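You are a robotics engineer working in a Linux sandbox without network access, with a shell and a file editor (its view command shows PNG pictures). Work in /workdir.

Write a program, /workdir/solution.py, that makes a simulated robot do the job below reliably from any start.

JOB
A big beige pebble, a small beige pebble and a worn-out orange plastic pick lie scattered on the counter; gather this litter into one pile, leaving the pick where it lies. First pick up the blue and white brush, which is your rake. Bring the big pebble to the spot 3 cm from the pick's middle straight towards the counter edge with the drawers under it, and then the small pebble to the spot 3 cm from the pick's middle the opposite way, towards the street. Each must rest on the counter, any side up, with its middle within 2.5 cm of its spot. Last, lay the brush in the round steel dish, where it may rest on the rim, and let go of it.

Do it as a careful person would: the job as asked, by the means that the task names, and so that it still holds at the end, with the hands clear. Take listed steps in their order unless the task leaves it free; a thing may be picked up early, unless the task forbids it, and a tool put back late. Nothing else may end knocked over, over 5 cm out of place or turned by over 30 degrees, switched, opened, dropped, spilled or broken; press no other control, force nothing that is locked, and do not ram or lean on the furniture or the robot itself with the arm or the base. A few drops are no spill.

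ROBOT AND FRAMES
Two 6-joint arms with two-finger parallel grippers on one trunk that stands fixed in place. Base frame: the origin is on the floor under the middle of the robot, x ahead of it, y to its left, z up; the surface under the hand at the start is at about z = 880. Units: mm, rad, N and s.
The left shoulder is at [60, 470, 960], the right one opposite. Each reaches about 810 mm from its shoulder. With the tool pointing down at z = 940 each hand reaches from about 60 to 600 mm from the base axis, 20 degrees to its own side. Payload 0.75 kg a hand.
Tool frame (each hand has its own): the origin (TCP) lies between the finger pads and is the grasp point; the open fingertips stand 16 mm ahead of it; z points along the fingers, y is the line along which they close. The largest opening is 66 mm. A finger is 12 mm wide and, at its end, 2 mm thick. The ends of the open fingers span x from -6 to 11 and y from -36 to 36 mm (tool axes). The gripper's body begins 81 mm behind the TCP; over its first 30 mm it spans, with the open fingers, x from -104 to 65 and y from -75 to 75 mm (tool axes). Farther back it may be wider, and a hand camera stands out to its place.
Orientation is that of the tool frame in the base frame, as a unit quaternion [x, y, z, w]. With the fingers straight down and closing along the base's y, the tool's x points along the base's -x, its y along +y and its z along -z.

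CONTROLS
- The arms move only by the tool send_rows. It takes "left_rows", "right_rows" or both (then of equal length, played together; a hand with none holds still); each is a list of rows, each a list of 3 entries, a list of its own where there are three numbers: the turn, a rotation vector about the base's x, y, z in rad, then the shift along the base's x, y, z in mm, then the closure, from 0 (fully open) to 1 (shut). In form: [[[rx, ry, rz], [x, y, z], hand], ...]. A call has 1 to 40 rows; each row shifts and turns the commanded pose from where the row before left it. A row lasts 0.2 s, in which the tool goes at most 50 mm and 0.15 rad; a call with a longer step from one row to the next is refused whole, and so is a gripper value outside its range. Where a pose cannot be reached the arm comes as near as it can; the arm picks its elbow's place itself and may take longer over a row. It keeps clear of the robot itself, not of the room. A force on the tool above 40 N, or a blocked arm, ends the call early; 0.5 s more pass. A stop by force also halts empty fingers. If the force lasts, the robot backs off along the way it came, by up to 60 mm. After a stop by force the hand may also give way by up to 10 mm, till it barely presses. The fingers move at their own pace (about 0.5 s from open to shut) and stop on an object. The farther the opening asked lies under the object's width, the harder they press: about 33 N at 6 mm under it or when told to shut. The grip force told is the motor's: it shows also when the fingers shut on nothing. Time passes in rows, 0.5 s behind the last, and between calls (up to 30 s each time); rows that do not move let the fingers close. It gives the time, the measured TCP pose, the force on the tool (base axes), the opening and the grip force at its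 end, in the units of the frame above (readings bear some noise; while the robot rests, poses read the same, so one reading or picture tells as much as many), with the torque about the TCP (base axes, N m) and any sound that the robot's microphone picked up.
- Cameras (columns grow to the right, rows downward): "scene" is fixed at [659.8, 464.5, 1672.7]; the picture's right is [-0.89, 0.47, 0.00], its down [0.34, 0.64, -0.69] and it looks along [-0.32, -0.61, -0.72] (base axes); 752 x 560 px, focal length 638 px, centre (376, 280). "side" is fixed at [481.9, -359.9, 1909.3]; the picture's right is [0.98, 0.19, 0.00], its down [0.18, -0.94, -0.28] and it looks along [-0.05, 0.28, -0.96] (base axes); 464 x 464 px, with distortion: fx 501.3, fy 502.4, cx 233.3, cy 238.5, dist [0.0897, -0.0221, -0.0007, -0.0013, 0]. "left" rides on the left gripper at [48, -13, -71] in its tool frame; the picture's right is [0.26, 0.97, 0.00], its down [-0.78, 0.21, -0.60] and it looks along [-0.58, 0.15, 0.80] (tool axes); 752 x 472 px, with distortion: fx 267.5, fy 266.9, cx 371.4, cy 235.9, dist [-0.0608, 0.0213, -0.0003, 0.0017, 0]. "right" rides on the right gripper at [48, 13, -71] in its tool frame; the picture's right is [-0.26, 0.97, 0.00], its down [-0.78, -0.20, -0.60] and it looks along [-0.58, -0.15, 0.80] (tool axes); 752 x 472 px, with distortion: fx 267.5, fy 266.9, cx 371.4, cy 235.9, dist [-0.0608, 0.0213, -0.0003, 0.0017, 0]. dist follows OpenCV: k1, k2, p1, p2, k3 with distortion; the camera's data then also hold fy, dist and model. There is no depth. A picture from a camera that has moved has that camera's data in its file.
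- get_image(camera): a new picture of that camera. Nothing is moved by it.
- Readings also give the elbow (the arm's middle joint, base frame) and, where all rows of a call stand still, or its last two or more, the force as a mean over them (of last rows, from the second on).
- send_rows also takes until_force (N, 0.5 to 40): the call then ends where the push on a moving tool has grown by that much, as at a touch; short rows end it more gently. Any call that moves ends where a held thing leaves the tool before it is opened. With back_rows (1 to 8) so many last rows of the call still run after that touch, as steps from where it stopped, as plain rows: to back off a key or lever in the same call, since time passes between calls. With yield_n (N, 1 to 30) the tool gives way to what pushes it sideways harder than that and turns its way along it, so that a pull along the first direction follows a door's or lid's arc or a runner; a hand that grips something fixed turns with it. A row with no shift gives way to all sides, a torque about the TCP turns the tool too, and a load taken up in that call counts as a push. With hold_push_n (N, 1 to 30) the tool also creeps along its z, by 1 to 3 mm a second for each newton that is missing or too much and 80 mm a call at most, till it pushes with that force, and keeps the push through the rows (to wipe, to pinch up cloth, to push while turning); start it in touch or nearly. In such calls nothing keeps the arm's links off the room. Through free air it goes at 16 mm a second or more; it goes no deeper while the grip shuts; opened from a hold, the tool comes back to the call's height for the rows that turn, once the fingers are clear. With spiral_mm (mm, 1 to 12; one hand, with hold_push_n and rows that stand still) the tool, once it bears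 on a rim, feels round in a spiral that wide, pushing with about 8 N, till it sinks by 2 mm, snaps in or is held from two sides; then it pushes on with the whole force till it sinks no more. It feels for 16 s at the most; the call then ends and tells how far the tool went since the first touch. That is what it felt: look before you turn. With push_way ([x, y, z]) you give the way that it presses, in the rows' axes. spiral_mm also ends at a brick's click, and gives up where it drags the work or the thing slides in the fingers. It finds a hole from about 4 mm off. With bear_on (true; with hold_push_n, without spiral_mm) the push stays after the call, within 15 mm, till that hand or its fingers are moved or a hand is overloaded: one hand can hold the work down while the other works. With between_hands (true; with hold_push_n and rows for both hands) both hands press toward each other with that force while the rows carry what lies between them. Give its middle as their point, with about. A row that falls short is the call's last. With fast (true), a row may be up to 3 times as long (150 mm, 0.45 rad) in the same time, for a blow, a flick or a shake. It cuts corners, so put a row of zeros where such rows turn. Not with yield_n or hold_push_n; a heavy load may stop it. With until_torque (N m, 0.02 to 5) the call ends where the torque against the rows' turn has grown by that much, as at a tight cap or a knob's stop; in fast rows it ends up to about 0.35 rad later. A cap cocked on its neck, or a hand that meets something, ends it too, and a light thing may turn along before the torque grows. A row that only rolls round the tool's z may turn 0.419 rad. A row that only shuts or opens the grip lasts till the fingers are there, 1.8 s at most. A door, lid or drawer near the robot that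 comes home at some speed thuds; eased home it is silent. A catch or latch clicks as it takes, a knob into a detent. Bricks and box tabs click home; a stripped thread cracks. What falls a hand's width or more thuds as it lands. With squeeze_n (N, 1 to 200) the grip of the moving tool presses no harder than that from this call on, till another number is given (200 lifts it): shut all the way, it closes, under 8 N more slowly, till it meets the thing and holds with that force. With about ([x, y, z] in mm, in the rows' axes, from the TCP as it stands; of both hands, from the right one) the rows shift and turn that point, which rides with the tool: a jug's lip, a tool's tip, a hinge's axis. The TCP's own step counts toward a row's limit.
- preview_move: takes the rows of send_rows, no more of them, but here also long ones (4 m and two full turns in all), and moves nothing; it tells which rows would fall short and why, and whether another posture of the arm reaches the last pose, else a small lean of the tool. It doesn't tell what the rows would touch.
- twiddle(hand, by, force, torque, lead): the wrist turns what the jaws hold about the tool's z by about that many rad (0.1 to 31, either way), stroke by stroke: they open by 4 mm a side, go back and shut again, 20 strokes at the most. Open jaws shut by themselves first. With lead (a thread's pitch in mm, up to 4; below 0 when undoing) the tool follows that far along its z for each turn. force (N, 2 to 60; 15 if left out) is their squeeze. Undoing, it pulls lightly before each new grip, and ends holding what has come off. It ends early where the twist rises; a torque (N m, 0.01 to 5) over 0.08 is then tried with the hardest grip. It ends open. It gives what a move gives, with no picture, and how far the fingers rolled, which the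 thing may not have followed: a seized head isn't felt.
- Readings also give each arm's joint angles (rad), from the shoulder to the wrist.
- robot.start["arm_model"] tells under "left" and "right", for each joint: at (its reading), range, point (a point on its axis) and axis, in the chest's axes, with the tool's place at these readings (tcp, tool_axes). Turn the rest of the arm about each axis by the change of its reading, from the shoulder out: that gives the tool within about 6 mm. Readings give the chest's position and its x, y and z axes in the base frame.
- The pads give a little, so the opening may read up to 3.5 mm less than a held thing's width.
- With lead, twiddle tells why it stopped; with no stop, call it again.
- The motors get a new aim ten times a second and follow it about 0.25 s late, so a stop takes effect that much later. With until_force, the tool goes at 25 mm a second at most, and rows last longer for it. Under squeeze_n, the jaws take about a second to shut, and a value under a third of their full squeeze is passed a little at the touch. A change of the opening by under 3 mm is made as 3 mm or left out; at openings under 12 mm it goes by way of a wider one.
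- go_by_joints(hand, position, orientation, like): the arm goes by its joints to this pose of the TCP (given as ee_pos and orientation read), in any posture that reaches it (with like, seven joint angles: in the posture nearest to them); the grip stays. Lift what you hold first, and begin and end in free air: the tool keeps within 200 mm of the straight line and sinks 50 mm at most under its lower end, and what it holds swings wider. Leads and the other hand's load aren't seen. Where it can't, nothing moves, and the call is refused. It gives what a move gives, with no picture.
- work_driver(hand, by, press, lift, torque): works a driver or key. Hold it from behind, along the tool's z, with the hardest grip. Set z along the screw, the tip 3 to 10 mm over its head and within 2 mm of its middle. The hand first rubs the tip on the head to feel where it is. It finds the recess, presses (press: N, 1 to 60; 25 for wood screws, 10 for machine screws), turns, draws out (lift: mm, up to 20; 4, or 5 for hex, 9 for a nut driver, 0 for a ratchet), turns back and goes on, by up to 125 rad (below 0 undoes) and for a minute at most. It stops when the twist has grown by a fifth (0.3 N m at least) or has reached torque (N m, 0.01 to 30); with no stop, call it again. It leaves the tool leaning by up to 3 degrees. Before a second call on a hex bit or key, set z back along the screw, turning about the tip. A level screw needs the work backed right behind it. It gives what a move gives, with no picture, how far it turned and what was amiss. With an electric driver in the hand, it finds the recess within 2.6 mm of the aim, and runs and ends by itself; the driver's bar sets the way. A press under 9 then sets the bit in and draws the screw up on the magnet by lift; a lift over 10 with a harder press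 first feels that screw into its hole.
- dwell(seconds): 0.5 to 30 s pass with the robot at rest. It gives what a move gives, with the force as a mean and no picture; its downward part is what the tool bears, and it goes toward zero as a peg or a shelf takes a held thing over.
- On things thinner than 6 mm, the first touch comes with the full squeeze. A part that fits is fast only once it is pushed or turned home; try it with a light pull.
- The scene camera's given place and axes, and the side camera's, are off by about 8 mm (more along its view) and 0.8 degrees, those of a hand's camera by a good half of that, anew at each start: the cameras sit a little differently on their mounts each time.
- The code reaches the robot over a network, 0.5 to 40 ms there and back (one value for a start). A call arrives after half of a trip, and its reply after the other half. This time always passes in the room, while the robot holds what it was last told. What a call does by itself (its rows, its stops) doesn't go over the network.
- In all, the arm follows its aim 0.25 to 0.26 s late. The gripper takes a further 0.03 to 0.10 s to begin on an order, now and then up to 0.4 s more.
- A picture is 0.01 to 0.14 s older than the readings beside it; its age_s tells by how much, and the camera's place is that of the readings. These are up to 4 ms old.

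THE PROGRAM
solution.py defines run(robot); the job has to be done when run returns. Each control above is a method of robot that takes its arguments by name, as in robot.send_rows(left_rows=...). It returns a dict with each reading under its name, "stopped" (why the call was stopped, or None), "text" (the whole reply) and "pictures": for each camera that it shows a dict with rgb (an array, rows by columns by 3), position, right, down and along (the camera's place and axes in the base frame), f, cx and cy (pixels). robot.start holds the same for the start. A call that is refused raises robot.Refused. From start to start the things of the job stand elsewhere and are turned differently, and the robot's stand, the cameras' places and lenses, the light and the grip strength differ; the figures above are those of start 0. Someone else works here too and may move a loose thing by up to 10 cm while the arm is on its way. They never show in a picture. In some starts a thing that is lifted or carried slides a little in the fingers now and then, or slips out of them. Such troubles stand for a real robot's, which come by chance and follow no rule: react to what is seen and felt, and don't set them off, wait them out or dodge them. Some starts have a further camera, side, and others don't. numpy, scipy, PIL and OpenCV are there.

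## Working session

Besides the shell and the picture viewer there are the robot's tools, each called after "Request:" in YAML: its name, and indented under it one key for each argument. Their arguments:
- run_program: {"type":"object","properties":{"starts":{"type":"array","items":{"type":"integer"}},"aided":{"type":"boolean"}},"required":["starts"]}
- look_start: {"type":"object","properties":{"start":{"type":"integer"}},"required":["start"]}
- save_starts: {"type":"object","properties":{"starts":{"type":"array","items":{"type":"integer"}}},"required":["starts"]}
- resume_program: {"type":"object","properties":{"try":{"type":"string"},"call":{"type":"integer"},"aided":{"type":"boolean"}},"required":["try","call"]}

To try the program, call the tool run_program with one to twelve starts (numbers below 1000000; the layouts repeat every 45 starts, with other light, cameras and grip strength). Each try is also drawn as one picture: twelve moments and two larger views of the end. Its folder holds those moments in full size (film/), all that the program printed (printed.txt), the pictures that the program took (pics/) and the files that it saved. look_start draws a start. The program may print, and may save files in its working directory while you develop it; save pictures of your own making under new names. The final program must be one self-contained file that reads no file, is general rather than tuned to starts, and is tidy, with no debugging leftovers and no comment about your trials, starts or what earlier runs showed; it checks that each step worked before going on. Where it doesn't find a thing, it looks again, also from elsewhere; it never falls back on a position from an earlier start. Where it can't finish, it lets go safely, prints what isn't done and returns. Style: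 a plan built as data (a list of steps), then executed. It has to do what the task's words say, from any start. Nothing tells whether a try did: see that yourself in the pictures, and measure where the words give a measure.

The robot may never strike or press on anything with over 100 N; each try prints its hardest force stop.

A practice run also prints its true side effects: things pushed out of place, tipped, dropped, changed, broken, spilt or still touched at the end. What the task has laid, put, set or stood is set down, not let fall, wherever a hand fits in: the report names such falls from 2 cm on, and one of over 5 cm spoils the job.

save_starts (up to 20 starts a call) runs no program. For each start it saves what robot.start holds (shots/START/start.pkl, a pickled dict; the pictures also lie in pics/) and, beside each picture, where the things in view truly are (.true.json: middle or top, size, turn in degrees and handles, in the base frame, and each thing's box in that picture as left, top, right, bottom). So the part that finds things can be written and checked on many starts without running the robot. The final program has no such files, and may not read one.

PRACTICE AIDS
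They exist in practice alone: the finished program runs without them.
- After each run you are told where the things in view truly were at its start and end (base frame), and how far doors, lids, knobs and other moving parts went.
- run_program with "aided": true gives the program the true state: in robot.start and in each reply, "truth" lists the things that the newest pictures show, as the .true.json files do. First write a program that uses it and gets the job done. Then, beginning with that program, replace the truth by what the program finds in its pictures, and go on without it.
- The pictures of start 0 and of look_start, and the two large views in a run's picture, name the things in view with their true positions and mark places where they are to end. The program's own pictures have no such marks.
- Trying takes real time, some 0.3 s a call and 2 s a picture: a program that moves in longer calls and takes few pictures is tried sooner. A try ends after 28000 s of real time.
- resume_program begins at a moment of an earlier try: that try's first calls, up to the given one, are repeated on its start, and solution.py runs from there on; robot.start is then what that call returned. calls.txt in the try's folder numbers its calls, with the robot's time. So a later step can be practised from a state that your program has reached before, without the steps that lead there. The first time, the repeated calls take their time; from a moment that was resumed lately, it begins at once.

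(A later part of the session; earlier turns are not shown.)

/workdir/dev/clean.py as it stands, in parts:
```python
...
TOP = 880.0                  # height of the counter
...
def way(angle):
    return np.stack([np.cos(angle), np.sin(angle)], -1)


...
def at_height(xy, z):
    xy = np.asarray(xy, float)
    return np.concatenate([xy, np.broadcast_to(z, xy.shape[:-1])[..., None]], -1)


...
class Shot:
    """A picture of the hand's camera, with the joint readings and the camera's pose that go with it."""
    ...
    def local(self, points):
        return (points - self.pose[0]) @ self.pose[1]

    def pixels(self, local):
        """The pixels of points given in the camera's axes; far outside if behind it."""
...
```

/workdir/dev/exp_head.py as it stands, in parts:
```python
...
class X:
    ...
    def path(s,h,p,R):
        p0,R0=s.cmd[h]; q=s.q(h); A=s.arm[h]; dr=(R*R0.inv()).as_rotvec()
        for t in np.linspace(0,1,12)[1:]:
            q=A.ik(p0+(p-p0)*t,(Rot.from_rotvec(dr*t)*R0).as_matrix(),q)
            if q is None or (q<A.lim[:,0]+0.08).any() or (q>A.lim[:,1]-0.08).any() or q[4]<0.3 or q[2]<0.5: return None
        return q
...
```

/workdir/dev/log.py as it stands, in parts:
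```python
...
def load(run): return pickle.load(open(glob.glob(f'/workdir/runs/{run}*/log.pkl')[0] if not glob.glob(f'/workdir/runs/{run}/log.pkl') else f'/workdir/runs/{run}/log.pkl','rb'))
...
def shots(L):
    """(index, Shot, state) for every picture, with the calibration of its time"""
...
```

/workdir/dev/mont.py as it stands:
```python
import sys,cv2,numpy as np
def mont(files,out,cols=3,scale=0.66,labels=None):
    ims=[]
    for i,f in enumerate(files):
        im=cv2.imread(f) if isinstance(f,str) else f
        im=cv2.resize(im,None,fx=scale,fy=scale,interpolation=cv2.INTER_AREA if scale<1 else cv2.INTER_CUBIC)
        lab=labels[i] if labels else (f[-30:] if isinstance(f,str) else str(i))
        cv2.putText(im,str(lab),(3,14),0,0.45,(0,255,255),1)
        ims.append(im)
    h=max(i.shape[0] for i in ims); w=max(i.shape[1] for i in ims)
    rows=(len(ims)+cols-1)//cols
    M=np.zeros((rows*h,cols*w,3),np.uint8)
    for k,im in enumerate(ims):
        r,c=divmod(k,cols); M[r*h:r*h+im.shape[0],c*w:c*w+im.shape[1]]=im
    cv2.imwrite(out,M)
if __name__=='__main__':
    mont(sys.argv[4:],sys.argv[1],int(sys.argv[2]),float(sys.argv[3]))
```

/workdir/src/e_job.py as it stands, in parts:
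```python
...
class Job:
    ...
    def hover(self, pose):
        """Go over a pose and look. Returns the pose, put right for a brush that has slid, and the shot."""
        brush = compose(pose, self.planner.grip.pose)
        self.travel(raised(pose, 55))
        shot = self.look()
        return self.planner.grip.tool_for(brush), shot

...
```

Request:
run_program:
  starts: [127,129,130,131,133,136,137,138,143,144,152,155]

```text
start 127: the program ran to its end; ended at 253 s after 151 calls; force stops 0; side effects: none; picture: runs/016_start127/film.png
truly, at the start (base frame, mm): board brush middle [463.0, -263.0, 888.0], turned 94.0 degrees; pebble middle [414.0, 176.0, 885.0], turned 144.0 degrees; repair counter middle [686.0, 176.0, 441.0], turned -90.0 degrees; pebble middle [463.0, 175.0, 884.0], turned 175.0 degrees; steel parts dish middle [607.0, -226.0, 901.0], turned -177.0 degrees; orange opening pick middle [436.0, -2.0, 880.0], turned -90.0 degrees; lid middle [655.0, -78.0, 1090.0], turned 180.0 degrees; tool drawer middle [467.0, -13.0, 761.0], slid to 0.0 (shut 0.0, open 340.0); yellowed printed case middle [624.0, 154.0, 885.0], turned -91.0 degrees; cleaning alcohol bottle middle [655.0, -78.0, 986.0], turned -180.0 degrees; white usb cable middle [673.0, 50.0, 885.0]
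truly, at the end (base frame, mm): board brush middle [577.0, -223.0, 922.0], turned -5.0 degrees; pebble middle [407.0, -1.0, 885.0], turned 141.0 degrees; repair counter middle [686.0, 176.0, 441.0], turned -90.0 degrees; pebble middle [474.0, 1.0, 884.0], turned 163.0 degrees; steel parts dish middle [607.0, -226.0, 901.0], turned -177.0 degrees; orange opening pick middle [436.0, -2.0, 880.0], turned -90.0 degrees; lid middle [655.0, -78.0, 1090.0], turned 180.0 degrees; cleaning alcohol bottle middle [655.0, -78.0, 986.0], turned -180.0 degrees; tool drawer middle [467.0, -13.0, 761.0], slid to 0.0 (shut 0.0, open 340.0)
truly, parts that move: tool drawer slides from 0 (shut) to 340 (open) mm: 0 at the start, 0 to 0 on the way, 0 at the end; heater temperature dial turns from -135 (shut) to 135 (open) degrees: 0 at the start, 0 to 0 on the way, 0 at the end; heater switch turns from -9 (shut) to 9 (open) degrees: -9 at the start, -9 to -9 on the way, -9 at the end; screen cleaner trigger turns from 0 (shut) to 20 (open) degrees: -0 at the start, -0 to -0 on the way, -0 at the end; ticket drawer slides from 0 (shut) to 340 (open) mm: 0 at the start, 0 to 0 on the way, 0 at the end; hutch socket switch turns from -8 (shut) to 8 (open) degrees: -8 at the start, -8 to -8 on the way, -8 at the end; battery drawer slides from 0 (shut) to 340 (open) mm: 0 at the start, 0 to 0 on the way, 0 at the end
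Both pebbles lie by the pick and the brush lies in the dish.

start 129: the program ran to its end; ended at 304 s after 189 calls; force stops 0; side effects: none; picture: runs/016_start129/film.png
truly, at the start (base frame, mm): board brush middle [452.0, -369.0, 888.0], turned 52.0 degrees; pebble middle [416.0, 95.0, 885.0], turned -27.0 degrees; repair counter middle [686.0, 226.0, 441.0], turned -90.0 degrees; pebble middle [487.0, -6.0, 884.0], turned 6.0 degrees; steel parts dish middle [679.0, -176.0, 901.0], turned -165.0 degrees; orange opening pick middle [398.0, -164.0, 880.0], turned -90.0 degrees; tool drawer middle [467.0, 37.0, 761.0], slid to 0.0 (shut 0.0, open 340.0); lid middle [655.0, -28.0, 1090.0], turned 180.0 degrees; cleaning alcohol bottle middle [655.0, -28.0, 986.0], turned 180.0 degrees; yellowed printed case middle [624.0, 204.0, 885.0], turned -91.0 degrees; white usb cable middle [673.0, 100.0, 885.0]; heater temperature dial middle [596.0, -410.0, 917.0], turned to 0.0 degrees (shut -135.0, open 135.0)
truly, at the end (base frame, mm): board brush middle [641.0, -176.0, 923.0], turned 0.0 degrees; pebble middle [371.0, -160.0, 885.0], turned 89.0 degrees; repair counter middle [686.0, 226.0, 441.0], turned -90.0 degrees; pebble middle [437.0, -163.0, 884.0], turned -36.0 degrees; steel parts dish middle [679.0, -176.0, 901.0], turned -165.0 degrees; orange opening pick middle [398.0, -164.0, 880.0], turned -90.0 degrees; lid middle [655.0, -28.0, 1090.0], turned 180.0 degrees; heater temperature dial middle [596.0, -410.0, 917.0], turned to 0.0 degrees (shut -135.0, open 135.0); cleaning alcohol bottle middle [655.0, -28.0, 986.0], turned 180.0 degrees
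truly, parts that move: tool drawer slides from 0 (shut) to 340 (open) mm: 0 at the start, 0 to 0 on the way, 0 at the end; heater temperature dial turns from -135 (shut) to 135 (open) degrees: 0 at the start, 0 to 0 on the way, 0 at the end; screen cleaner trigger turns from 0 (shut) to 20 (open) degrees: -0 at the start, -0 to -0 on the way, -0 at the end; heater switch turns from -9 (shut) to 9 (open) degrees: -9 at the start, -9 to -9 on the way, -9 at the end; ticket drawer slides from 0 (shut) to 340 (open) mm: 0 at the start, 0 to 0 on the way, 0 at the end; battery drawer slides from 0 (shut) to 340 (open) mm: 0 at the start, 0 to 0 on the way, 0 at the end; hutch socket switch turns from -8 (shut) to 8 (open) degrees: -8 at the start, -8 to -8 on the way, -8 at the end
Both pebbles lie by the pick and the brush lies in the dish.

start 130: the program ran to its end; ended at 286 s after 163 calls; force stops 0; side effects: none; picture: runs/016_start130/film.png
truly, at the start (base frame, mm): board brush middle [427.0, -253.0, 888.0], turned -64.0 degrees; pebble middle [346.0, 43.0, 885.0], turned -28.0 degrees; repair counter middle [636.0, 176.0, 441.0], turned -90.0 degrees; pebble middle [290.0, 89.0, 884.0], turned 176.0 degrees; steel parts dish middle [578.0, -227.0, 901.0], turned -78.0 degrees; orange opening pick middle [429.0, -32.0, 880.0], turned -90.0 degrees; lid middle [605.0, -78.0, 1090.0], turned 180.0 degrees; cleaning alcohol bottle middle [605.0, -78.0, 986.0], turned -180.0 degrees; tool drawer middle [417.0, -13.0, 761.0], slid to 0.0 (shut 0.0, open 340.0); yellowed printed case middle [574.0, 154.0, 885.0], turned -91.0 degrees; heater temperature dial middle [546.0, -460.0, 917.0], turned to 0.0 degrees (shut -135.0, open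 135.0); screen heater middle [625.0, -435.0, 926.0], turned -90.0 degrees; white usb cable middle [623.0, 50.0, 885.0]; heater switch middle [550.0, -508.0, 918.0], turned to -9.0 degrees (shut -9.0, open 9.0); lid middle [700.0, -72.0, 1070.0], turned 180.0 degrees; contact cleaner can middle [700.0, -72.0, 977.0], turned 180.0 degrees
truly, at the end (base frame, mm): board brush middle [624.0, -239.0, 924.0], turned 14.0 degrees; pebble middle [394.0, -36.0, 885.0], turned -70.0 degrees; repair counter middle [636.0, 176.0, 441.0], turned -90.0 degrees; pebble middle [467.0, -33.0, 884.0], turned 169.0 degrees; steel parts dish middle [664.0, -229.0, 901.0], turned -79.0 degrees; lid middle [605.0, -78.0, 1090.0], turned 180.0 degrees; orange opening pick middle [429.0, -32.0, 880.0], turned -90.0 degrees; cleaning alcohol bottle middle [605.0, -78.0, 986.0], turned -180.0 degrees; heater temperature dial middle [546.0, -460.0, 917.0], turned to 0.0 degrees (shut -135.0, open 135.0); screen heater middle [625.0, -435.0, 926.0], turned -90.0 degrees; heater switch middle [550.0, -508.0, 918.0], turned to -9.0 degrees (shut -9.0, open 9.0); lid middle [700.0, -72.0, 1070.0], turned 180.0 degrees; tool drawer middle [417.0, -13.0, 761.0], slid to 0.0 (shut 0.0, open 340.0); contact cleaner can middle [700.0, -72.0, 977.0], turned 180.0 degrees; screen cleaner trigger middle [555.0, -589.0, 1060.0], turned to -0.0 degrees (shut 0.0, open 20.0); ticket drawer middle [416.0, -465.0, 752.0], slid to 0.0 (shut 0.0, open 340.0)
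truly, parts that move: tool drawer slides from 0 (shut) to 340 (open) mm: 0 at the start, 0 to 0 on the way, 0 at the end; heater temperature dial turns from -135 (shut) to 135 (open) degrees: 0 at the start, 0 to 0 on the way, 0 at the end; heater switch turns from -9 (shut) to 9 (open) degrees: -9 at the start, -9 to -9 on the way, -9 at the end; screen cleaner trigger turns from 0 (shut) to 20 (open) degrees: -0 at the start, -0 to -0 on the way, -0 at the end; ticket drawer slides from 0 (shut) to 340 (open) mm: 0 at the start, 0 to 0 on the way, 0 at the end; hutch socket switch turns from -8 (shut) to 8 (open) degrees: -8 at the start, -8 to -8 on the way, -8 at the end; battery drawer slides from 0 (shut) to 340 (open) mm: 0 at the start, 0 to 0 on the way, 0 at the end
Trying again: the dish does not show under the brush.
Both pebbles lie by the pick and the brush lies in the dish.

start 131: the program ran to its end; ended at 285 s after 173 calls; force stops 0; side effects: none; picture: runs/016_start131/film.png
truly, at the start (base frame, mm): board brush middle [453.0, -207.0, 888.0], turned -38.0 degrees; pebble middle [317.0, 73.0, 885.0], turned 0.0 degrees; repair counter middle [636.0, 126.0, 441.0], turned -90.0 degrees; pebble middle [447.0, 7.0, 884.0], turned 0.0 degrees; steel parts dish middle [630.0, -279.0, 901.0], turned -84.0 degrees; orange opening pick middle [332.0, -118.0, 880.0], turned -90.0 degrees; lid middle [605.0, -128.0, 1090.0], turned 180.0 degrees; cleaning alcohol bottle middle [605.0, -128.0, 986.0], turned -180.0 degrees; yellowed printed case middle [574.0, 104.0, 885.0], turned -91.0 degrees; tool drawer middle [417.0, -63.0, 761.0], slid to 0.0 (shut 0.0, open 340.0); lid middle [700.0, -122.0, 1070.0], turned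 180.0 degrees; heater temperature dial middle [546.0, -510.0, 917.0], turned to 0.0 degrees (shut -135.0, open 135.0); contact cleaner can middle [700.0, -122.0, 977.0], turned 180.0 degrees; white usb cable middle [623.0, 0.0, 885.0]; screen heater middle [625.0, -485.0, 926.0], turned -90.0 degrees; heater switch middle [550.0, -558.0, 918.0], turned to -9.0 degrees (shut -9.0, open 9.0)
truly, at the end (base frame, mm): board brush middle [595.0, -279.0, 922.0], turned -4.0 degrees; pebble middle [303.0, -121.0, 885.0], turned -58.0 degrees; repair counter middle [636.0, 126.0, 441.0], turned -90.0 degrees; pebble middle [368.0, -117.0, 884.0], turned -30.0 degrees; steel parts dish middle [630.0, -279.0, 901.0], turned -84.0 degrees; orange opening pick middle [332.0, -118.0, 880.0], turned -90.0 degrees; lid middle [605.0, -128.0, 1090.0], turned 180.0 degrees; cleaning alcohol bottle middle [605.0, -128.0, 986.0], turned -180.0 degrees; lid middle [700.0, -122.0, 1070.0], turned 180.0 degrees; heater temperature dial middle [546.0, -510.0, 917.0], turned to 0.0 degrees (shut -135.0, open 135.0); tool drawer middle [417.0, -63.0, 761.0], slid to 0.0 (shut 0.0, open 340.0); contact cleaner can middle [700.0, -122.0, 977.0], turned 180.0 degrees; screen heater middle [625.0, -485.0, 926.0], turned -90.0 degrees; heater switch middle [550.0, -558.0, 918.0], turned to -9.0 degrees (shut -9.0, open 9.0); white usb cable middle [623.0, 0.0, 885.0]; hutch socket switch middle [760.0, -307.0, 985.0], turned to -8.0 degrees (shut -8.0, open 8.0)
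truly, parts that move: tool drawer slides from 0 (shut) to 340 (open) mm: 0 at the start, 0 to 0 on the way, 0 at the end; heater temperature dial turns from -135 (shut) to 135 (open) degrees: 0 at the start, 0 to 0 on the way, 0 at the end; heater switch turns from -9 (shut) to 9 (open) degrees: -9 at the start, -9 to -9 on the way, -9 at the end; hutch socket switch turns from -8 (shut) to 8 (open) degrees: -8 at the start, -8 to -8 on the way, -8 at the end; screen cleaner trigger turns from 0 (shut) to 20 (open) degrees: -0 at the start, -0 to -0 on the way, -0 at the end; battery drawer slides from 0 (shut) to 340 (open) mm: 0 at the start, 0 to 0 on the way, 0 at the end; ticket drawer slides from 0 (shut) to 340 (open) mm: 0 at the start, 0 to 0 on the way, 0 at the end
Trying again: the brush has slipped out of the fingers.
Both pebbles lie by the pick and the brush lies in the dish.

start 133: the program ran to its end; ended at 283 s after 154 calls; force stops 0; side effects: none; picture: runs/016_start133/film.png
truly, at the start (base frame, mm): board brush middle [349.0, -392.0, 888.0], turned -55.0 degrees; pebble middle [294.0, 104.0, 885.0], turned -120.0 degrees; repair counter middle [636.0, 176.0, 441.0], turned -90.0 degrees; pebble middle [416.0, 76.0, 884.0], turned 103.0 degrees; steel parts dish middle [633.0, -213.0, 901.0], turned 11.0 degrees; orange opening pick middle [289.0, -10.0, 880.0], turned -90.0 degrees; heater temperature dial middle [546.0, -460.0, 917.0], turned to 0.0 degrees (shut -135.0, open 135.0); heater switch middle [550.0, -508.0, 918.0], turned to -9.0 degrees (shut -9.0, open 9.0); screen heater middle [625.0, -435.0, 926.0], turned -90.0 degrees; lid middle [605.0, -78.0, 1090.0], turned 180.0 degrees; cleaning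 alcohol bottle middle [605.0, -78.0, 986.0], turned -180.0 degrees; tool drawer middle [417.0, -13.0, 761.0], slid to 0.0 (shut 0.0, open 340.0); yellowed printed case middle [574.0, 154.0, 885.0], turned -91.0 degrees; ticket drawer middle [416.0, -465.0, 752.0], slid to 0.0 (shut 0.0, open 340.0); screen cleaner trigger middle [555.0, -589.0, 1060.0], turned to -0.0 degrees (shut 0.0, open 20.0); white usb cable middle [623.0, 50.0, 885.0]
truly, at the end (base frame, mm): board brush middle [599.0, -211.0, 922.0], turned -4.0 degrees; pebble middle [256.0, -12.0, 885.0], turned -160.0 degrees; repair counter middle [636.0, 176.0, 441.0], turned -90.0 degrees; pebble middle [328.0, -11.0, 884.0], turned 116.0 degrees; steel parts dish middle [633.0, -213.0, 901.0], turned 11.0 degrees; heater temperature dial middle [546.0, -460.0, 917.0], turned to 0.0 degrees (shut -135.0, open 135.0); heater switch middle [550.0, -508.0, 918.0], turned to -9.0 degrees (shut -9.0, open 9.0); lid middle [605.0, -78.0, 1090.0], turned 180.0 degrees; screen heater middle [625.0, -435.0, 926.0], turned -90.0 degrees; cleaning alcohol bottle middle [605.0, -78.0, 986.0], turned -180.0 degrees; orange opening pick middle [289.0, -10.0, 880.0], turned -90.0 degrees; ticket drawer middle [416.0, -465.0, 752.0], slid to 0.0 (shut 0.0, open 340.0); screen cleaner trigger middle [555.0, -589.0, 1060.0], turned to -0.0 degrees (shut 0.0, open 20.0); lid middle [700.0, -72.0, 1070.0], turned 180.0 degrees; hutch socket switch middle [760.0, -257.0, 985.0], turned to -8.0 degrees (shut -8.0, open 8.0); screen cleaner middle [555.0, -620.0, 992.0], turned -90.0 degrees
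truly, parts that move: heater temperature dial turns from -135 (shut) to 135 (open) degrees: 0 at the start, 0 to 0 on the way, 0 at the end; heater switch turns from -9 (shut) to 9 (open) degrees: -9 at the start, -9 to -9 on the way, -9 at the end; tool drawer slides from 0 (shut) to 340 (open) mm: 0 at the start, 0 to 0 on the way, 0 at the end; ticket drawer slides from 0 (shut) to 340 (open) mm: 0 at the start, 0 to 0 on the way, 0 at the end; screen cleaner trigger turns from 0 (shut) to 20 (open) degrees: -0 at the start, -0 to -0 on the way, -0 at the end; hutch socket switch turns from -8 (shut) to 8 (open) degrees: -8 at the start, -8 to -8 on the way, -8 at the end; battery drawer slides from 0 (shut) to 340 (open) mm: 0 at the start, 0 to 0 on the way, 0 at the end
Trying again: the dish does not show under the brush.
Both pebbles lie by the pick and the brush lies in the dish.

start 136: the program ran to its end; ended at 273 s after 149 calls; force stops 0; side effects: none; picture: runs/016_start136/film.png
truly, at the start (base frame, mm): board brush middle [383.0, -311.0, 888.0], turned -62.0 degrees; pebble middle [263.0, 137.0, 885.0], turned -47.0 degrees; repair counter middle [636.0, 126.0, 441.0], turned -90.0 degrees; pebble middle [419.0, 61.0, 884.0], turned -178.0 degrees; steel parts dish middle [576.0, -262.0, 901.0], turned 98.0 degrees; orange opening pick middle [314.0, -63.0, 880.0], turned -90.0 degrees; lid middle [605.0, -128.0, 1090.0], turned 180.0 degrees; cleaning alcohol bottle middle [605.0, -128.0, 986.0], turned -180.0 degrees; tool drawer middle [417.0, -63.0, 761.0], slid to 0.0 (shut 0.0, open 340.0); yellowed printed case middle [574.0, 104.0, 885.0], turned -91.0 degrees; lid middle [700.0, -122.0, 1070.0], turned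 180.0 degrees; heater temperature dial middle [546.0, -510.0, 917.0], turned to 0.0 degrees (shut -135.0, open 135.0); white usb cable middle [623.0, 0.0, 885.0]; contact cleaner can middle [700.0, -122.0, 977.0], turned 180.0 degrees; screen heater middle [625.0, -485.0, 926.0], turned -90.0 degrees; silver foil battery middle [625.0, 199.0, 885.0], turned -109.0 degrees
truly, at the end (base frame, mm): board brush middle [546.0, -249.0, 922.0], turned -23.0 degrees; pebble middle [284.0, -64.0, 885.0], turned -50.0 degrees; repair counter middle [636.0, 126.0, 441.0], turned -90.0 degrees; pebble middle [351.0, -67.0, 884.0], turned -165.0 degrees; steel parts dish middle [576.0, -262.0, 901.0], turned 98.0 degrees; orange opening pick middle [314.0, -63.0, 880.0], turned -90.0 degrees; lid middle [605.0, -128.0, 1090.0], turned 180.0 degrees; cleaning alcohol bottle middle [605.0, -128.0, 986.0], turned -180.0 degrees; tool drawer middle [417.0, -63.0, 761.0], slid to 0.0 (shut 0.0, open 340.0); lid middle [700.0, -122.0, 1070.0], turned 180.0 degrees; heater temperature dial middle [546.0, -510.0, 917.0], turned to 0.0 degrees (shut -135.0, open 135.0); contact cleaner can middle [700.0, -122.0, 977.0], turned 180.0 degrees; screen heater middle [625.0, -485.0, 926.0], turned -90.0 degrees; white usb cable middle [623.0, 0.0, 885.0]; heater switch middle [550.0, -558.0, 918.0], turned to -9.0 degrees (shut -9.0, open 9.0); hutch socket switch middle [760.0, -307.0, 985.0], turned to -8.0 degrees (shut -8.0, open 8.0)
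truly, parts that move: tool drawer slides from 0 (shut) to 340 (open) mm: 0 at the start, 0 to 0 on the way, 0 at the end; heater temperature dial turns from -135 (shut) to 135 (open) degrees: 0 at the start, 0 to 0 on the way, 0 at the end; heater switch turns from -9 (shut) to 9 (open) degrees: -9 at the start, -9 to -9 on the way, -9 at the end; hutch socket switch turns from -8 (shut) to 8 (open) degrees: -8 at the start, -8 to -8 on the way, -8 at the end; screen cleaner trigger turns from 0 (shut) to 20 (open) degrees: -0 at the start, -0 to -0 on the way, -0 at the end; battery drawer slides from 0 (shut) to 340 (open) mm: 0 at the start, 0 to 0 on the way, 0 at the end
Both pebbles lie by the pick and the brush lies in the dish.

start 137: the program ran to its end; ended at 306 s after 177 calls; force stops 0; side effects: none; picture: runs/016_start137/film.png
truly, at the start (base frame, mm): board brush middle [331.0, -377.0, 888.0], turned -20.0 degrees; pebble middle [288.0, 26.0, 885.0], turned -143.0 degrees; repair counter middle [636.0, 176.0, 441.0], turned -90.0 degrees; pebble middle [362.0, 94.0, 884.0], turned -98.0 degrees; steel parts dish middle [645.0, -222.0, 901.0], turned 104.0 degrees; orange opening pick middle [366.0, -40.0, 880.0], turned -90.0 degrees; lid middle [605.0, -78.0, 1090.0], turned 180.0 degrees; tool drawer middle [417.0, -13.0, 761.0], slid to 0.0 (shut 0.0, open 340.0); cleaning alcohol bottle middle [605.0, -78.0, 986.0], turned -180.0 degrees; heater temperature dial middle [546.0, -460.0, 917.0], turned to 0.0 degrees (shut -135.0, open 135.0); yellowed printed case middle [574.0, 154.0, 885.0], turned -91.0 degrees; white usb cable middle [623.0, 50.0, 885.0]; screen heater middle [625.0, -435.0, 926.0], turned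 -90.0 degrees; heater switch middle [550.0, -508.0, 918.0], turned to -9.0 degrees (shut -9.0, open 9.0); lid middle [700.0, -72.0, 1070.0], turned 180.0 degrees; contact cleaner can middle [700.0, -72.0, 977.0], turned 180.0 degrees
truly, at the end (base frame, mm): board brush middle [612.0, -223.0, 922.0], turned -1.0 degrees; pebble middle [335.0, -40.0, 885.0], turned -173.0 degrees; repair counter middle [636.0, 176.0, 441.0], turned -90.0 degrees; pebble middle [401.0, -43.0, 884.0], turned -158.0 degrees; steel parts dish middle [645.0, -222.0, 901.0], turned 104.0 degrees; orange opening pick middle [366.0, -40.0, 880.0], turned -90.0 degrees; lid middle [605.0, -78.0, 1090.0], turned 180.0 degrees; cleaning alcohol bottle middle [605.0, -78.0, 986.0], turned -180.0 degrees; heater temperature dial middle [546.0, -460.0, 917.0], turned to 0.0 degrees (shut -135.0, open 135.0); screen heater middle [625.0, -435.0, 926.0], turned -90.0 degrees; heater switch middle [550.0, -508.0, 918.0], turned to -9.0 degrees (shut -9.0, open 9.0); tool drawer middle [417.0, -13.0, 761.0], slid to 0.0 (shut 0.0, open 340.0); lid middle [700.0, -72.0, 1070.0], turned 180.0 degrees; contact cleaner can middle [700.0, -72.0, 977.0], turned 180.0 degrees; screen cleaner trigger middle [555.0, -589.0, 1060.0], turned to -0.0 degrees (shut 0.0, open 20.0); hutch socket switch middle [760.0, -257.0, 985.0], turned to -8.0 degrees (shut -8.0, open 8.0)
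truly, parts that move: tool drawer slides from 0 (shut) to 340 (open) mm: 0 at the start, 0 to 0 on the way, 0 at the end; heater temperature dial turns from -135 (shut) to 135 (open) degrees: 0 at the start, 0 to 0 on the way, 0 at the end; heater switch turns from -9 (shut) to 9 (open) degrees: -9 at the start, -9 to -9 on the way, -9 at the end; screen cleaner trigger turns from 0 (shut) to 20 (open) degrees: -0 at the start, -0 to -0 on the way, -0 at the end; hutch socket switch turns from -8 (shut) to 8 (open) degrees: -8 at the start, -8 to -8 on the way, -8 at the end; ticket drawer slides from 0 (shut) to 340 (open) mm: 0 at the start, 0 to 0 on the way, 0 at the end; battery drawer slides from 0 (shut) to 340 (open) mm: 0 at the start, 0 to 0 on the way, 0 at the end
Trying again: the fingers did not close on the brush.
Trying again: the dish does not show under the brush.
Both pebbles lie by the pick and the brush lies in the dish.

start 138: the program ran to its end; ended at 209 s after 129 calls; force stops 0; side effects: none; picture: runs/016_start138/film.png
truly, at the start (base frame, mm): board brush middle [361.0, -410.0, 888.0], turned 134.0 degrees; pebble middle [305.0, -74.0, 885.0], turned 132.0 degrees; repair counter middle [686.0, 176.0, 441.0], turned -90.0 degrees; pebble middle [385.0, 104.0, 884.0], turned -13.0 degrees; steel parts dish middle [724.0, -204.0, 901.0], turned 90.0 degrees; orange opening pick middle [452.0, -79.0, 880.0], turned -90.0 degrees; tool drawer middle [467.0, -13.0, 761.0], slid to 0.0 (shut 0.0, open 340.0); lid middle [655.0, -78.0, 1090.0], turned 180.0 degrees; yellowed printed case middle [624.0, 154.0, 885.0], turned -91.0 degrees; cleaning alcohol bottle middle [655.0, -78.0, 986.0], turned 180.0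 degrees; heater temperature dial middle [596.0, -460.0, 917.0], turned to 0.0 degrees (shut -135.0, open 135.0); white usb cable middle [673.0, 50.0, 885.0]; screen cleaner trigger middle [605.0, -589.0, 1060.0], turned to -0.0 degrees (shut 0.0, open 20.0); heater switch middle [600.0, -508.0, 918.0], turned to -9.0 degrees (shut -9.0, open 9.0)
truly, at the end (base frame, mm): board brush middle [687.0, -200.0, 923.0], turned 0.0 degrees; pebble middle [419.0, -82.0, 885.0], turned 67.0 degrees; repair counter middle [686.0, 176.0, 441.0], turned -90.0 degrees; pebble middle [479.0, -78.0, 884.0], turned -108.0 degrees; steel parts dish middle [724.0, -204.0, 901.0], turned 90.0 degrees; orange opening pick middle [452.0, -79.0, 880.0], turned -90.0 degrees; lid middle [655.0, -78.0, 1090.0], turned 180.0 degrees; heater temperature dial middle [596.0, -460.0, 917.0], turned to 0.0 degrees (shut -135.0, open 135.0); cleaning alcohol bottle middle [655.0, -78.0, 986.0], turned 180.0 degrees; screen cleaner trigger middle [605.0, -589.0, 1060.0], turned to -0.0 degrees (shut 0.0, open 20.0); heater switch middle [600.0, -508.0, 918.0], turned to -9.0 degrees (shut -9.0, open 9.0)
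truly, parts that move: tool drawer slides from 0 (shut) to 340 (open) mm: 0 at the start, 0 to 0 on the way, 0 at the end; heater temperature dial turns from -135 (shut) to 135 (open) degrees: 0 at the start, 0 to 0 on the way, 0 at the end; screen cleaner trigger turns from 0 (shut) to 20 (open) degrees: -0 at the start, -0 to -0 on the way, -0 at the end; heater switch turns from -9 (shut) to 9 (open) degrees: -9 at the start, -9 to -9 on the way, -9 at the end; ticket drawer slides from 0 (shut) to 340 (open) mm: 0 at the start, 0 to 0 on the way, 0 at the end; hutch socket switch turns from -8 (shut) to 8 (open) degrees: -8 at the start, -8 to -8 on the way, -8 at the end; battery drawer slides from 0 (shut) to 340 (open) mm: 0 at the start, 0 to 0 on the way, 0 at the end
Both pebbles lie by the pick and the brush lies in the dish.

start 143: the program ran to its end; ended at 347 s after 203 calls; force stops 0; side effects: none; picture: runs/016_start143/film.png
truly, at the start (base frame, mm): board brush middle [303.0, -155.0, 888.0], turned 77.0 degrees; pebble middle [381.0, 33.0, 885.0], turned -119.0 degrees; repair counter middle [636.0, 176.0, 441.0], turned -90.0 degrees; pebble middle [318.0, -18.0, 884.0], turned -105.0 degrees; steel parts dish middle [588.0, -226.0, 901.0], turned -80.0 degrees; orange opening pick middle [489.0, -30.0, 880.0], turned -90.0 degrees; tool drawer middle [417.0, -13.0, 761.0], slid to 0.0 (shut 0.0, open 340.0); yellowed printed case middle [574.0, 154.0, 885.0], turned -91.0 degrees; lid middle [605.0, -78.0, 1090.0], turned 180.0 degrees; cleaning alcohol bottle middle [605.0, -78.0, 986.0], turned 180.0 degrees; white usb cable middle [623.0, 50.0, 885.0]; heater temperature dial middle [546.0, -460.0, 917.0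], turned to 0.0 degrees (shut -135.0, open 135.0); silver foil battery middle [625.0, 249.0, 885.0], turned -109.0 degrees; usb cable plug middle [681.0, 64.0, 884.0], turned -128.0 degrees; lid middle [700.0, -72.0, 1070.0], turned 180.0 degrees; contact cleaner can middle [700.0, -72.0, 977.0], turned 180.0 degrees
truly, at the end (base frame, mm): board brush middle [557.0, -213.0, 922.0], turned -18.0 degrees; pebble middle [455.0, -33.0, 885.0], turned -132.0 degrees; repair counter middle [636.0, 176.0, 441.0], turned -90.0 degrees; pebble middle [528.0, -31.0, 884.0], turned -150.0 degrees; steel parts dish middle [588.0, -226.0, 901.0], turned -80.0 degrees; lid middle [605.0, -78.0, 1090.0], turned 180.0 degrees; orange opening pick middle [489.0, -30.0, 880.0], turned -90.0 degrees; cleaning alcohol bottle middle [605.0, -78.0, 986.0], turned 180.0 degrees; heater temperature dial middle [546.0, -460.0, 917.0], turned to 0.0 degrees (shut -135.0, open 135.0); lid middle [700.0, -72.0, 1070.0], turned 180.0 degrees; tool drawer middle [417.0, -13.0, 761.0], slid to 0.0 (shut 0.0, open 340.0)
truly, parts that move: tool drawer slides from 0 (shut) to 340 (open) mm: 0 at the start, 0 to 0 on the way, 0 at the end; heater temperature dial turns from -135 (shut) to 135 (open) degrees: 0 at the start, 0 to 0 on the way, 0 at the end; heater switch turns from -9 (shut) to 9 (open) degrees: -9 at the start, -9 to -9 on the way, -9 at the end; screen cleaner trigger turns from 0 (shut) to 20 (open) degrees: -0 at the start, -0 to -0 on the way, -0 at the end; ticket drawer slides from 0 (shut) to 340 (open) mm: 0 at the start, 0 to 0 on the way, 0 at the end; hutch socket switch turns from -8 (shut) to 8 (open) degrees: -8 at the start, -8 to -8 on the way, -8 at the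 end; battery drawer slides from 0 (shut) to 340 (open) mm: 0 at the start, 0 to 0 on the way, 0 at the end
Both pebbles lie by the pick and the brush lies in the dish.

start 144: the program ran to its end; ended at 229 s after 136 calls; force stops 0; side effects: none; picture: runs/016_start144/film.png
truly, at the start (base frame, mm): board brush middle [390.0, -217.0, 888.0], turned 109.0 degrees; pebble middle [388.0, 151.0, 885.0], turned -21.0 degrees; repair counter middle [636.0, 176.0, 441.0], turned -90.0 degrees; pebble middle [485.0, -39.0, 884.0], turned -94.0 degrees; steel parts dish middle [647.0, -207.0, 901.0], turned 91.0 degrees; orange opening pick middle [419.0, 46.0, 880.0], turned -90.0 degrees; yellowed printed case middle [574.0, 154.0, 885.0], turned -91.0 degrees; tool drawer middle [417.0, -13.0, 761.0], slid to 0.0 (shut 0.0, open 340.0); lid middle [605.0, -78.0, 1090.0], turned 180.0 degrees; white usb cable middle [623.0, 50.0, 885.0]; cleaning alcohol bottle middle [605.0, -78.0, 986.0], turned -180.0 degrees; silver foil battery middle [625.0, 249.0, 885.0], turned -109.0 degrees; usb cable plug middle [681.0, 64.0, 884.0], turned -128.0 degrees; lid middle [700.0, -72.0, 1070.0], turned 180.0 degrees; heater temperature dial middle [546.0, -460.0, 917.0], turned to 0.0 degrees (shut -135.0, open 135.0); contact cleaner can middle [700.0, -72.0, 977.0], turned 180.0 degrees
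truly, at the end (base frame, mm): board brush middle [617.0, -207.0, 922.0], turned -2.0 degrees; pebble middle [386.0, 47.0, 885.0], turned 20.0 degrees; repair counter middle [636.0, 176.0, 441.0], turned -90.0 degrees; pebble middle [456.0, 46.0, 884.0], turned -64.0 degrees; steel parts dish middle [647.0, -207.0, 901.0], turned 91.0 degrees; lid middle [605.0, -78.0, 1090.0], turned 180.0 degrees; orange opening pick middle [419.0, 46.0, 880.0], turned -90.0 degrees; cleaning alcohol bottle middle [605.0, -78.0, 986.0], turned -180.0 degrees; tool drawer middle [417.0, -13.0, 761.0], slid to 0.0 (shut 0.0, open 340.0); heater temperature dial middle [546.0, -460.0, 917.0], turned to 0.0 degrees (shut -135.0, open 135.0); lid middle [700.0, -72.0, 1070.0], turned 180.0 degrees; contact cleaner can middle [700.0, -72.0, 977.0], turned 180.0 degrees; screen heater middle [625.0, -435.0, 926.0], turned -90.0 degrees; heater switch middle [550.0, -508.0, 918.0], turned to -9.0 degrees (shut -9.0, open 9.0); white usb cable middle [623.0, 50.0, 885.0]; ticket drawer middle [416.0, -465.0, 752.0], slid to 0.0 (shut 0.0, open 340.0)
truly, parts that move: tool drawer slides from 0 (shut) to 340 (open) mm: 0 at the start, 0 to 0 on the way, 0 at the end; heater temperature dial turns from -135 (shut) to 135 (open) degrees: 0 at the start, 0 to 0 on the way, 0 at the end; heater switch turns from -9 (shut) to 9 (open) degrees: -9 at the start, -9 to -9 on the way, -9 at the end; ticket drawer slides from 0 (shut) to 340 (open) mm: 0 at the start, 0 to 0 on the way, 0 at the end; screen cleaner trigger turns from 0 (shut) to 20 (open) degrees: -0 at the start, -0 to -0 on the way, -0 at the end; hutch socket switch turns from -8 (shut) to 8 (open) degrees: -8 at the start,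 -8 to -8 on the way, -8 at the end; battery drawer slides from 0 (shut) to 340 (open) mm: 0 at the start, 0 to 0 on the way, 0 at the end
Both pebbles lie by the pick and the brush lies in the dish.

start 152: the program ran to its end; ended at 279 s after 162 calls; force stops 0; side effects: none; picture: runs/016_start152/film.png
truly, at the start (base frame, mm): board brush middle [433.0, -168.0, 888.0], turned 103.0 degrees; pebble middle [374.0, 106.0, 885.0], turned 89.0 degrees; repair counter middle [636.0, 176.0, 441.0], turned -90.0 degrees; pebble middle [474.0, 39.0, 884.0], turned 93.0 degrees; steel parts dish middle [566.0, -239.0, 901.0], turned 1.0 degrees; orange opening pick middle [391.0, -17.0, 880.0], turned -90.0 degrees; lid middle [605.0, -78.0, 1090.0], turned 180.0 degrees; cleaning alcohol bottle middle [605.0, -78.0, 986.0], turned 180.0 degrees; tool drawer middle [417.0, -13.0, 761.0], slid to 0.0 (shut 0.0, open 340.0); yellowed printed case middle [574.0, 154.0, 885.0], turned -91.0 degrees; lid middle [700.0, -72.0, 1070.0], turned 180.0 degrees; heater temperature dial middle [546.0, -460.0, 917.0], turned to 0.0 degrees (shut -135.0, open 135.0); contact cleaner can middle [700.0, -72.0, 977.0], turned 180.0 degrees; white usb cable middle [623.0, 50.0, 885.0]; screen heater middle [625.0, -435.0, 926.0], turned -90.0 degrees; heater switch middle [550.0, -508.0, 918.0], turned to -9.0 degrees (shut -9.0, open 9.0)
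truly, at the end (base frame, mm): board brush middle [541.0, -222.0, 922.0], turned -31.0 degrees; pebble middle [363.0, -19.0, 885.0], turned 100.0 degrees; repair counter middle [636.0, 176.0, 441.0], turned -90.0 degrees; pebble middle [427.0, -21.0, 884.0], turned 62.0 degrees; steel parts dish middle [566.0, -239.0, 901.0], turned 1.0 degrees; orange opening pick middle [391.0, -17.0, 880.0], turned -90.0 degrees; lid middle [605.0, -78.0, 1090.0], turned 180.0 degrees; cleaning alcohol bottle middle [605.0, -78.0, 986.0], turned 180.0 degrees; tool drawer middle [417.0, -13.0, 761.0], slid to 0.0 (shut 0.0, open 340.0); lid middle [700.0, -72.0, 1070.0], turned 180.0 degrees; heater temperature dial middle [546.0, -460.0, 917.0], turned to 0.0 degrees (shut -135.0, open 135.0); contact cleaner can middle [700.0, -72.0, 977.0], turned 180.0 degrees; white usb cable middle [623.0, 50.0, 885.0]; screen heater middle [625.0, -435.0, 926.0], turned -90.0 degrees; yellowed printed case middle [574.0, 154.0, 885.0], turned -91.0 degrees; heater switch middle [550.0, -508.0, 918.0], turned to -9.0 degrees (shut -9.0, open 9.0)
truly, parts that move: tool drawer slides from 0 (shut) to 340 (open) mm: 0 at the start, 0 to 0 on the way, 0 at the end; heater temperature dial turns from -135 (shut) to 135 (open) degrees: 0 at the start, 0 to 0 on the way, 0 at the end; heater switch turns from -9 (shut) to 9 (open) degrees: -9 at the start, -9 to -9 on the way, -9 at the end; screen cleaner trigger turns from 0 (shut) to 20 (open) degrees: -0 at the start, -0 to -0 on the way, -0 at the end; hutch socket switch turns from -8 (shut) to 8 (open) degrees: -8 at the start, -8 to -8 on the way, -8 at the end; battery drawer slides from 0 (shut) to 340 (open) mm: 0 at the start, 0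 to 0 on the way, 0 at the end
Both pebbles lie by the pick and the brush lies in the dish.

start 155: the program ran to its end; ended at 282 s after 159 calls; force stops 0; side effects: none; picture: runs/016_start155/film.png
truly, at the start (base frame, mm): board brush middle [359.0, -191.0, 888.0], turned -160.0 degrees; pebble middle [347.0, -85.0, 885.0], turned 121.0 degrees; repair counter middle [636.0, 176.0, 441.0], turned -90.0 degrees; pebble middle [387.0, -62.0, 884.0], turned 14.0 degrees; steel parts dish middle [583.0, -228.0, 901.0], turned -11.0 degrees; orange opening pick middle [281.0, -85.0, 880.0], turned -90.0 degrees; heater temperature dial middle [546.0, -460.0, 917.0], turned to 0.0 degrees (shut -135.0, open 135.0); tool drawer middle [417.0, -13.0, 761.0], slid to 0.0 (shut 0.0, open 340.0); heater switch middle [550.0, -508.0, 918.0], turned to -9.0 degrees (shut -9.0, open 9.0); lid middle [605.0, -78.0, 1090.0], turned 180.0 degrees; screen cleaner trigger middle [555.0, -589.0, 1060.0], turned to -0.0 degrees (shut 0.0, open 20.0); cleaning alcohol bottle middle [605.0, -78.0, 986.0], turned -180.0 degrees; screen heater middle [625.0, -435.0, 926.0], turned -90.0 degrees; ticket drawer middle [416.0, -465.0, 752.0], slid to 0.0 (shut 0.0, open 340.0); yellowed printed case middle [574.0, 154.0, 885.0], turned -91.0 degrees; white usb cable middle [623.0, 50.0, 885.0]
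truly, at the end (base frame, mm): board brush middle [553.0, -218.0, 922.0], turned -19.0 degrees; pebble middle [253.0, -79.0, 885.0], turned 101.0 degrees; repair counter middle [636.0, 176.0, 441.0], turned -90.0 degrees; pebble middle [317.0, -85.0, 884.0], turned 16.0 degrees; steel parts dish middle [583.0, -228.0, 901.0], turned -11.0 degrees; heater temperature dial middle [546.0, -460.0, 917.0], turned to 0.0 degrees (shut -135.0, open 135.0); heater switch middle [550.0, -508.0, 918.0], turned to -9.0 degrees (shut -9.0, open 9.0); screen cleaner trigger middle [555.0, -589.0, 1060.0], turned to -0.0 degrees (shut 0.0, open 20.0); orange opening pick middle [281.0, -85.0, 880.0], turned -90.0 degrees; screen heater middle [625.0, -435.0, 926.0], turned -90.0 degrees; ticket drawer middle [416.0, -465.0, 752.0], slid to 0.0 (shut 0.0, open 340.0); screen cleaner middle [555.0, -620.0, 992.0], turned -90.0 degrees; lid middle [605.0, -78.0, 1090.0], turned 180.0 degrees; cleaning alcohol bottle middle [605.0, -78.0, 986.0], turned -180.0 degrees; hutch socket switch middle [760.0, -257.0, 985.0], turned to -8.0 degrees (shut -8.0, open 8.0)
truly, parts that move: heater temperature dial turns from -135 (shut) to 135 (open) degrees: 0 at the start, 0 to 0 on the way, 0 at the end; tool drawer slides from 0 (shut) to 340 (open) mm: 0 at the start, 0 to 0 on the way, 0 at the end; heater switch turns from -9 (shut) to 9 (open) degrees: -9 at the start, -9 to -9 on the way, -9 at the end; screen cleaner trigger turns from 0 (shut) to 20 (open) degrees: -0 at the start, -0 to -0 on the way, -0 at the end; ticket drawer slides from 0 (shut) to 340 (open) mm: 0 at the start, 0 to 0 on the way, 0 at the end; hutch socket switch turns from -8 (shut) to 8 (open) degrees: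 -8 at the start, -8 to -8 on the way, -8 at the end; battery drawer slides from 0 (shut) to 340 (open) mm: 0 at the start, 0 to 0 on the way, 0 at the end
Both pebbles lie by the pick and the brush lies in the dish.
```

```bash
cd /workdir && ls runs/016_start130 runs/016_start130/film; ls runs/016_start130/pics | tail -32; tail -36 runs/016_start130/calls.txt | cut -c1-150
```

```text
runs/016_start130:
calls.txt
film
film.png
pics
printed.txt
solution.py

runs/016_start130/film:
00_0s.png
01_18s.png
02_36s.png
03_60s.png
04_80s.png
05_100s.png
06_122s.png
07_146s.png
08_173s.png
09_205s.png
10_245s.png
11_286s.png
136_right.json
136_right.png
147_right.json
147_right.png
149_right.json
149_right.png
152_right.json
152_right.png
161_right.json
161_right.png
164_right.json
164_right.png
166_right.json
166_right.png
168_right.json
168_right.png
170_right.json
170_right.png
173_right.json
173_right.png
176_right.json
176_right.png
178_right.json
178_right.png
181_right.json
181_right.png
189_right.json
189_right.png
191_right.json
191_right.png
194_right.json
194_right.png
128 221.6 s send_rows
129 223.1 s send_rows
130 224.2 s send_rows
131 225.4 s send_rows
132 227.0 s send_rows
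133 227.0 s get_image
134 232.1 s send_rows
135 232.1 s get_image
136 234.2 s send_rows
137 234.2 s get_image
138 236.9 s send_rows
139 236.9 s get_image
140 242.1 s send_rows
141 242.2 s get_image
142 245.0 s send_rows
143 245.0 s get_image
144 246.3 s send_rows
145 252.5 s send_rows
146 252.5 s get_image
147 255.4 s send_rows
148 255.4 s get_image
149 260.1 s send_rows
150 260.1 s get_image
151 261.9 s send_rows
152 263.1 s send_rows
153 264.2 s send_rows
154 265.5 s send_rows
155 266.8 s send_rows
156 268.8 s send_rows
157 270.5 s send_rows
158 270.6 s get_image
159 273.4 s send_rows
160 273.4 s get_image
161 280.7 s send_rows
162 280.8 s get_image
163 286.2 s send_rows
```

View /workdir/runs/016_start130/film.png

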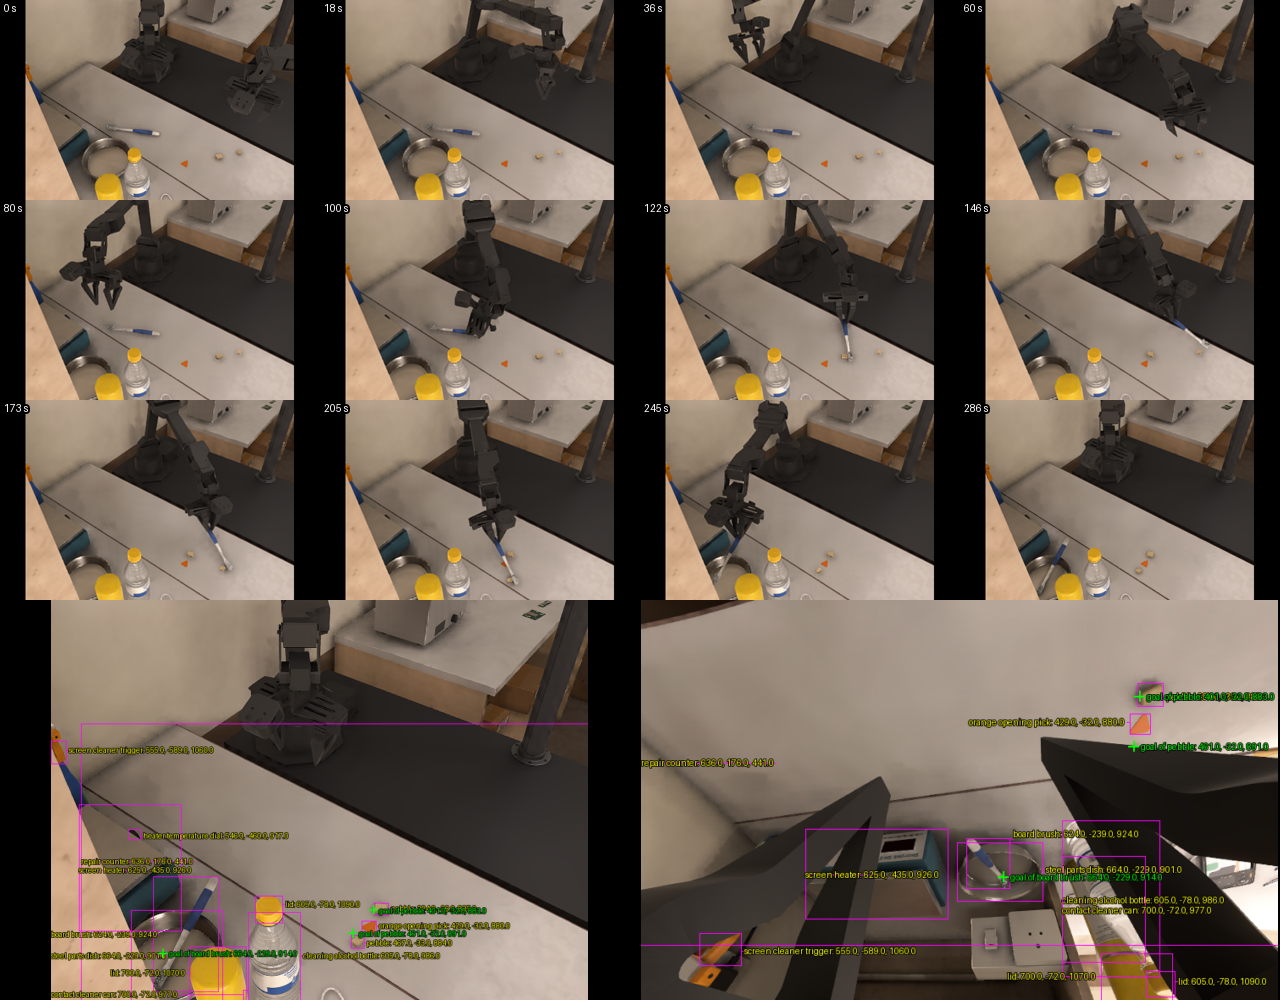

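```bash
cd /workdir && cat > dev/t33.py <<'E'
exec(open('/workdir/dev/log.py').read().split("if __name__")[0])
import os
out=[]
for d in sorted(sum((glob.glob(f'/workdir/runs/{a}*') for a in ('011','012','013','014','015')),[])):
    run=os.path.basename(d)
    if not os.path.exists(d+'/log.pkl'): continue
    L=load(run); S=shots(L)
    fd=[i for i,(n,k,r) in enumerate(L) if n=='mark:find_dish' and k['grip']]
    for i in fd:
        nxt=[s for s in S if s[0]>i]
        if not nxt: continue
        j,shot,st=nxt[0]; dish=L[i][1]['places']['dish']
        out.append((run,shot.__dict__,dish))
pickle.dump(out,open('/workdir/dev/hover.pkl','wb')); print(len(out))
ims=[]
for run,s,dish in out:
    if run not in('014_start15','015_start0','015_start27','015_start30','012_start42','015_start14') or run in [a for a,_ in ims]: continue
    shot=Shot.__new__(Shot); shot.__dict__=s; im=shot.rgb.copy()
    for z,r in((42,73),(2,68)):
        for u,v in shot.pixels(shot.local(at_height(dish+r*way(np.arange(0,6.28,.12)),TOP+z))): cv2.circle(im,(int(u),int(v)),1,(255,0,0) if z>5 else (0,255,0),-1)
    ims.append((run,im))
cv2.imwrite('/workdir/view/a.png',np.vstack([np.hstack([x for _,x in ims[k:k+2]]) for k in (0,2,4)])[...,::-1]); print([a for a,_ in ims])
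E
python3 dev/t33.py
```

```text
40
['012_start42', '014_start15', '015_start0', '015_start14', '015_start27', '015_start30']
```

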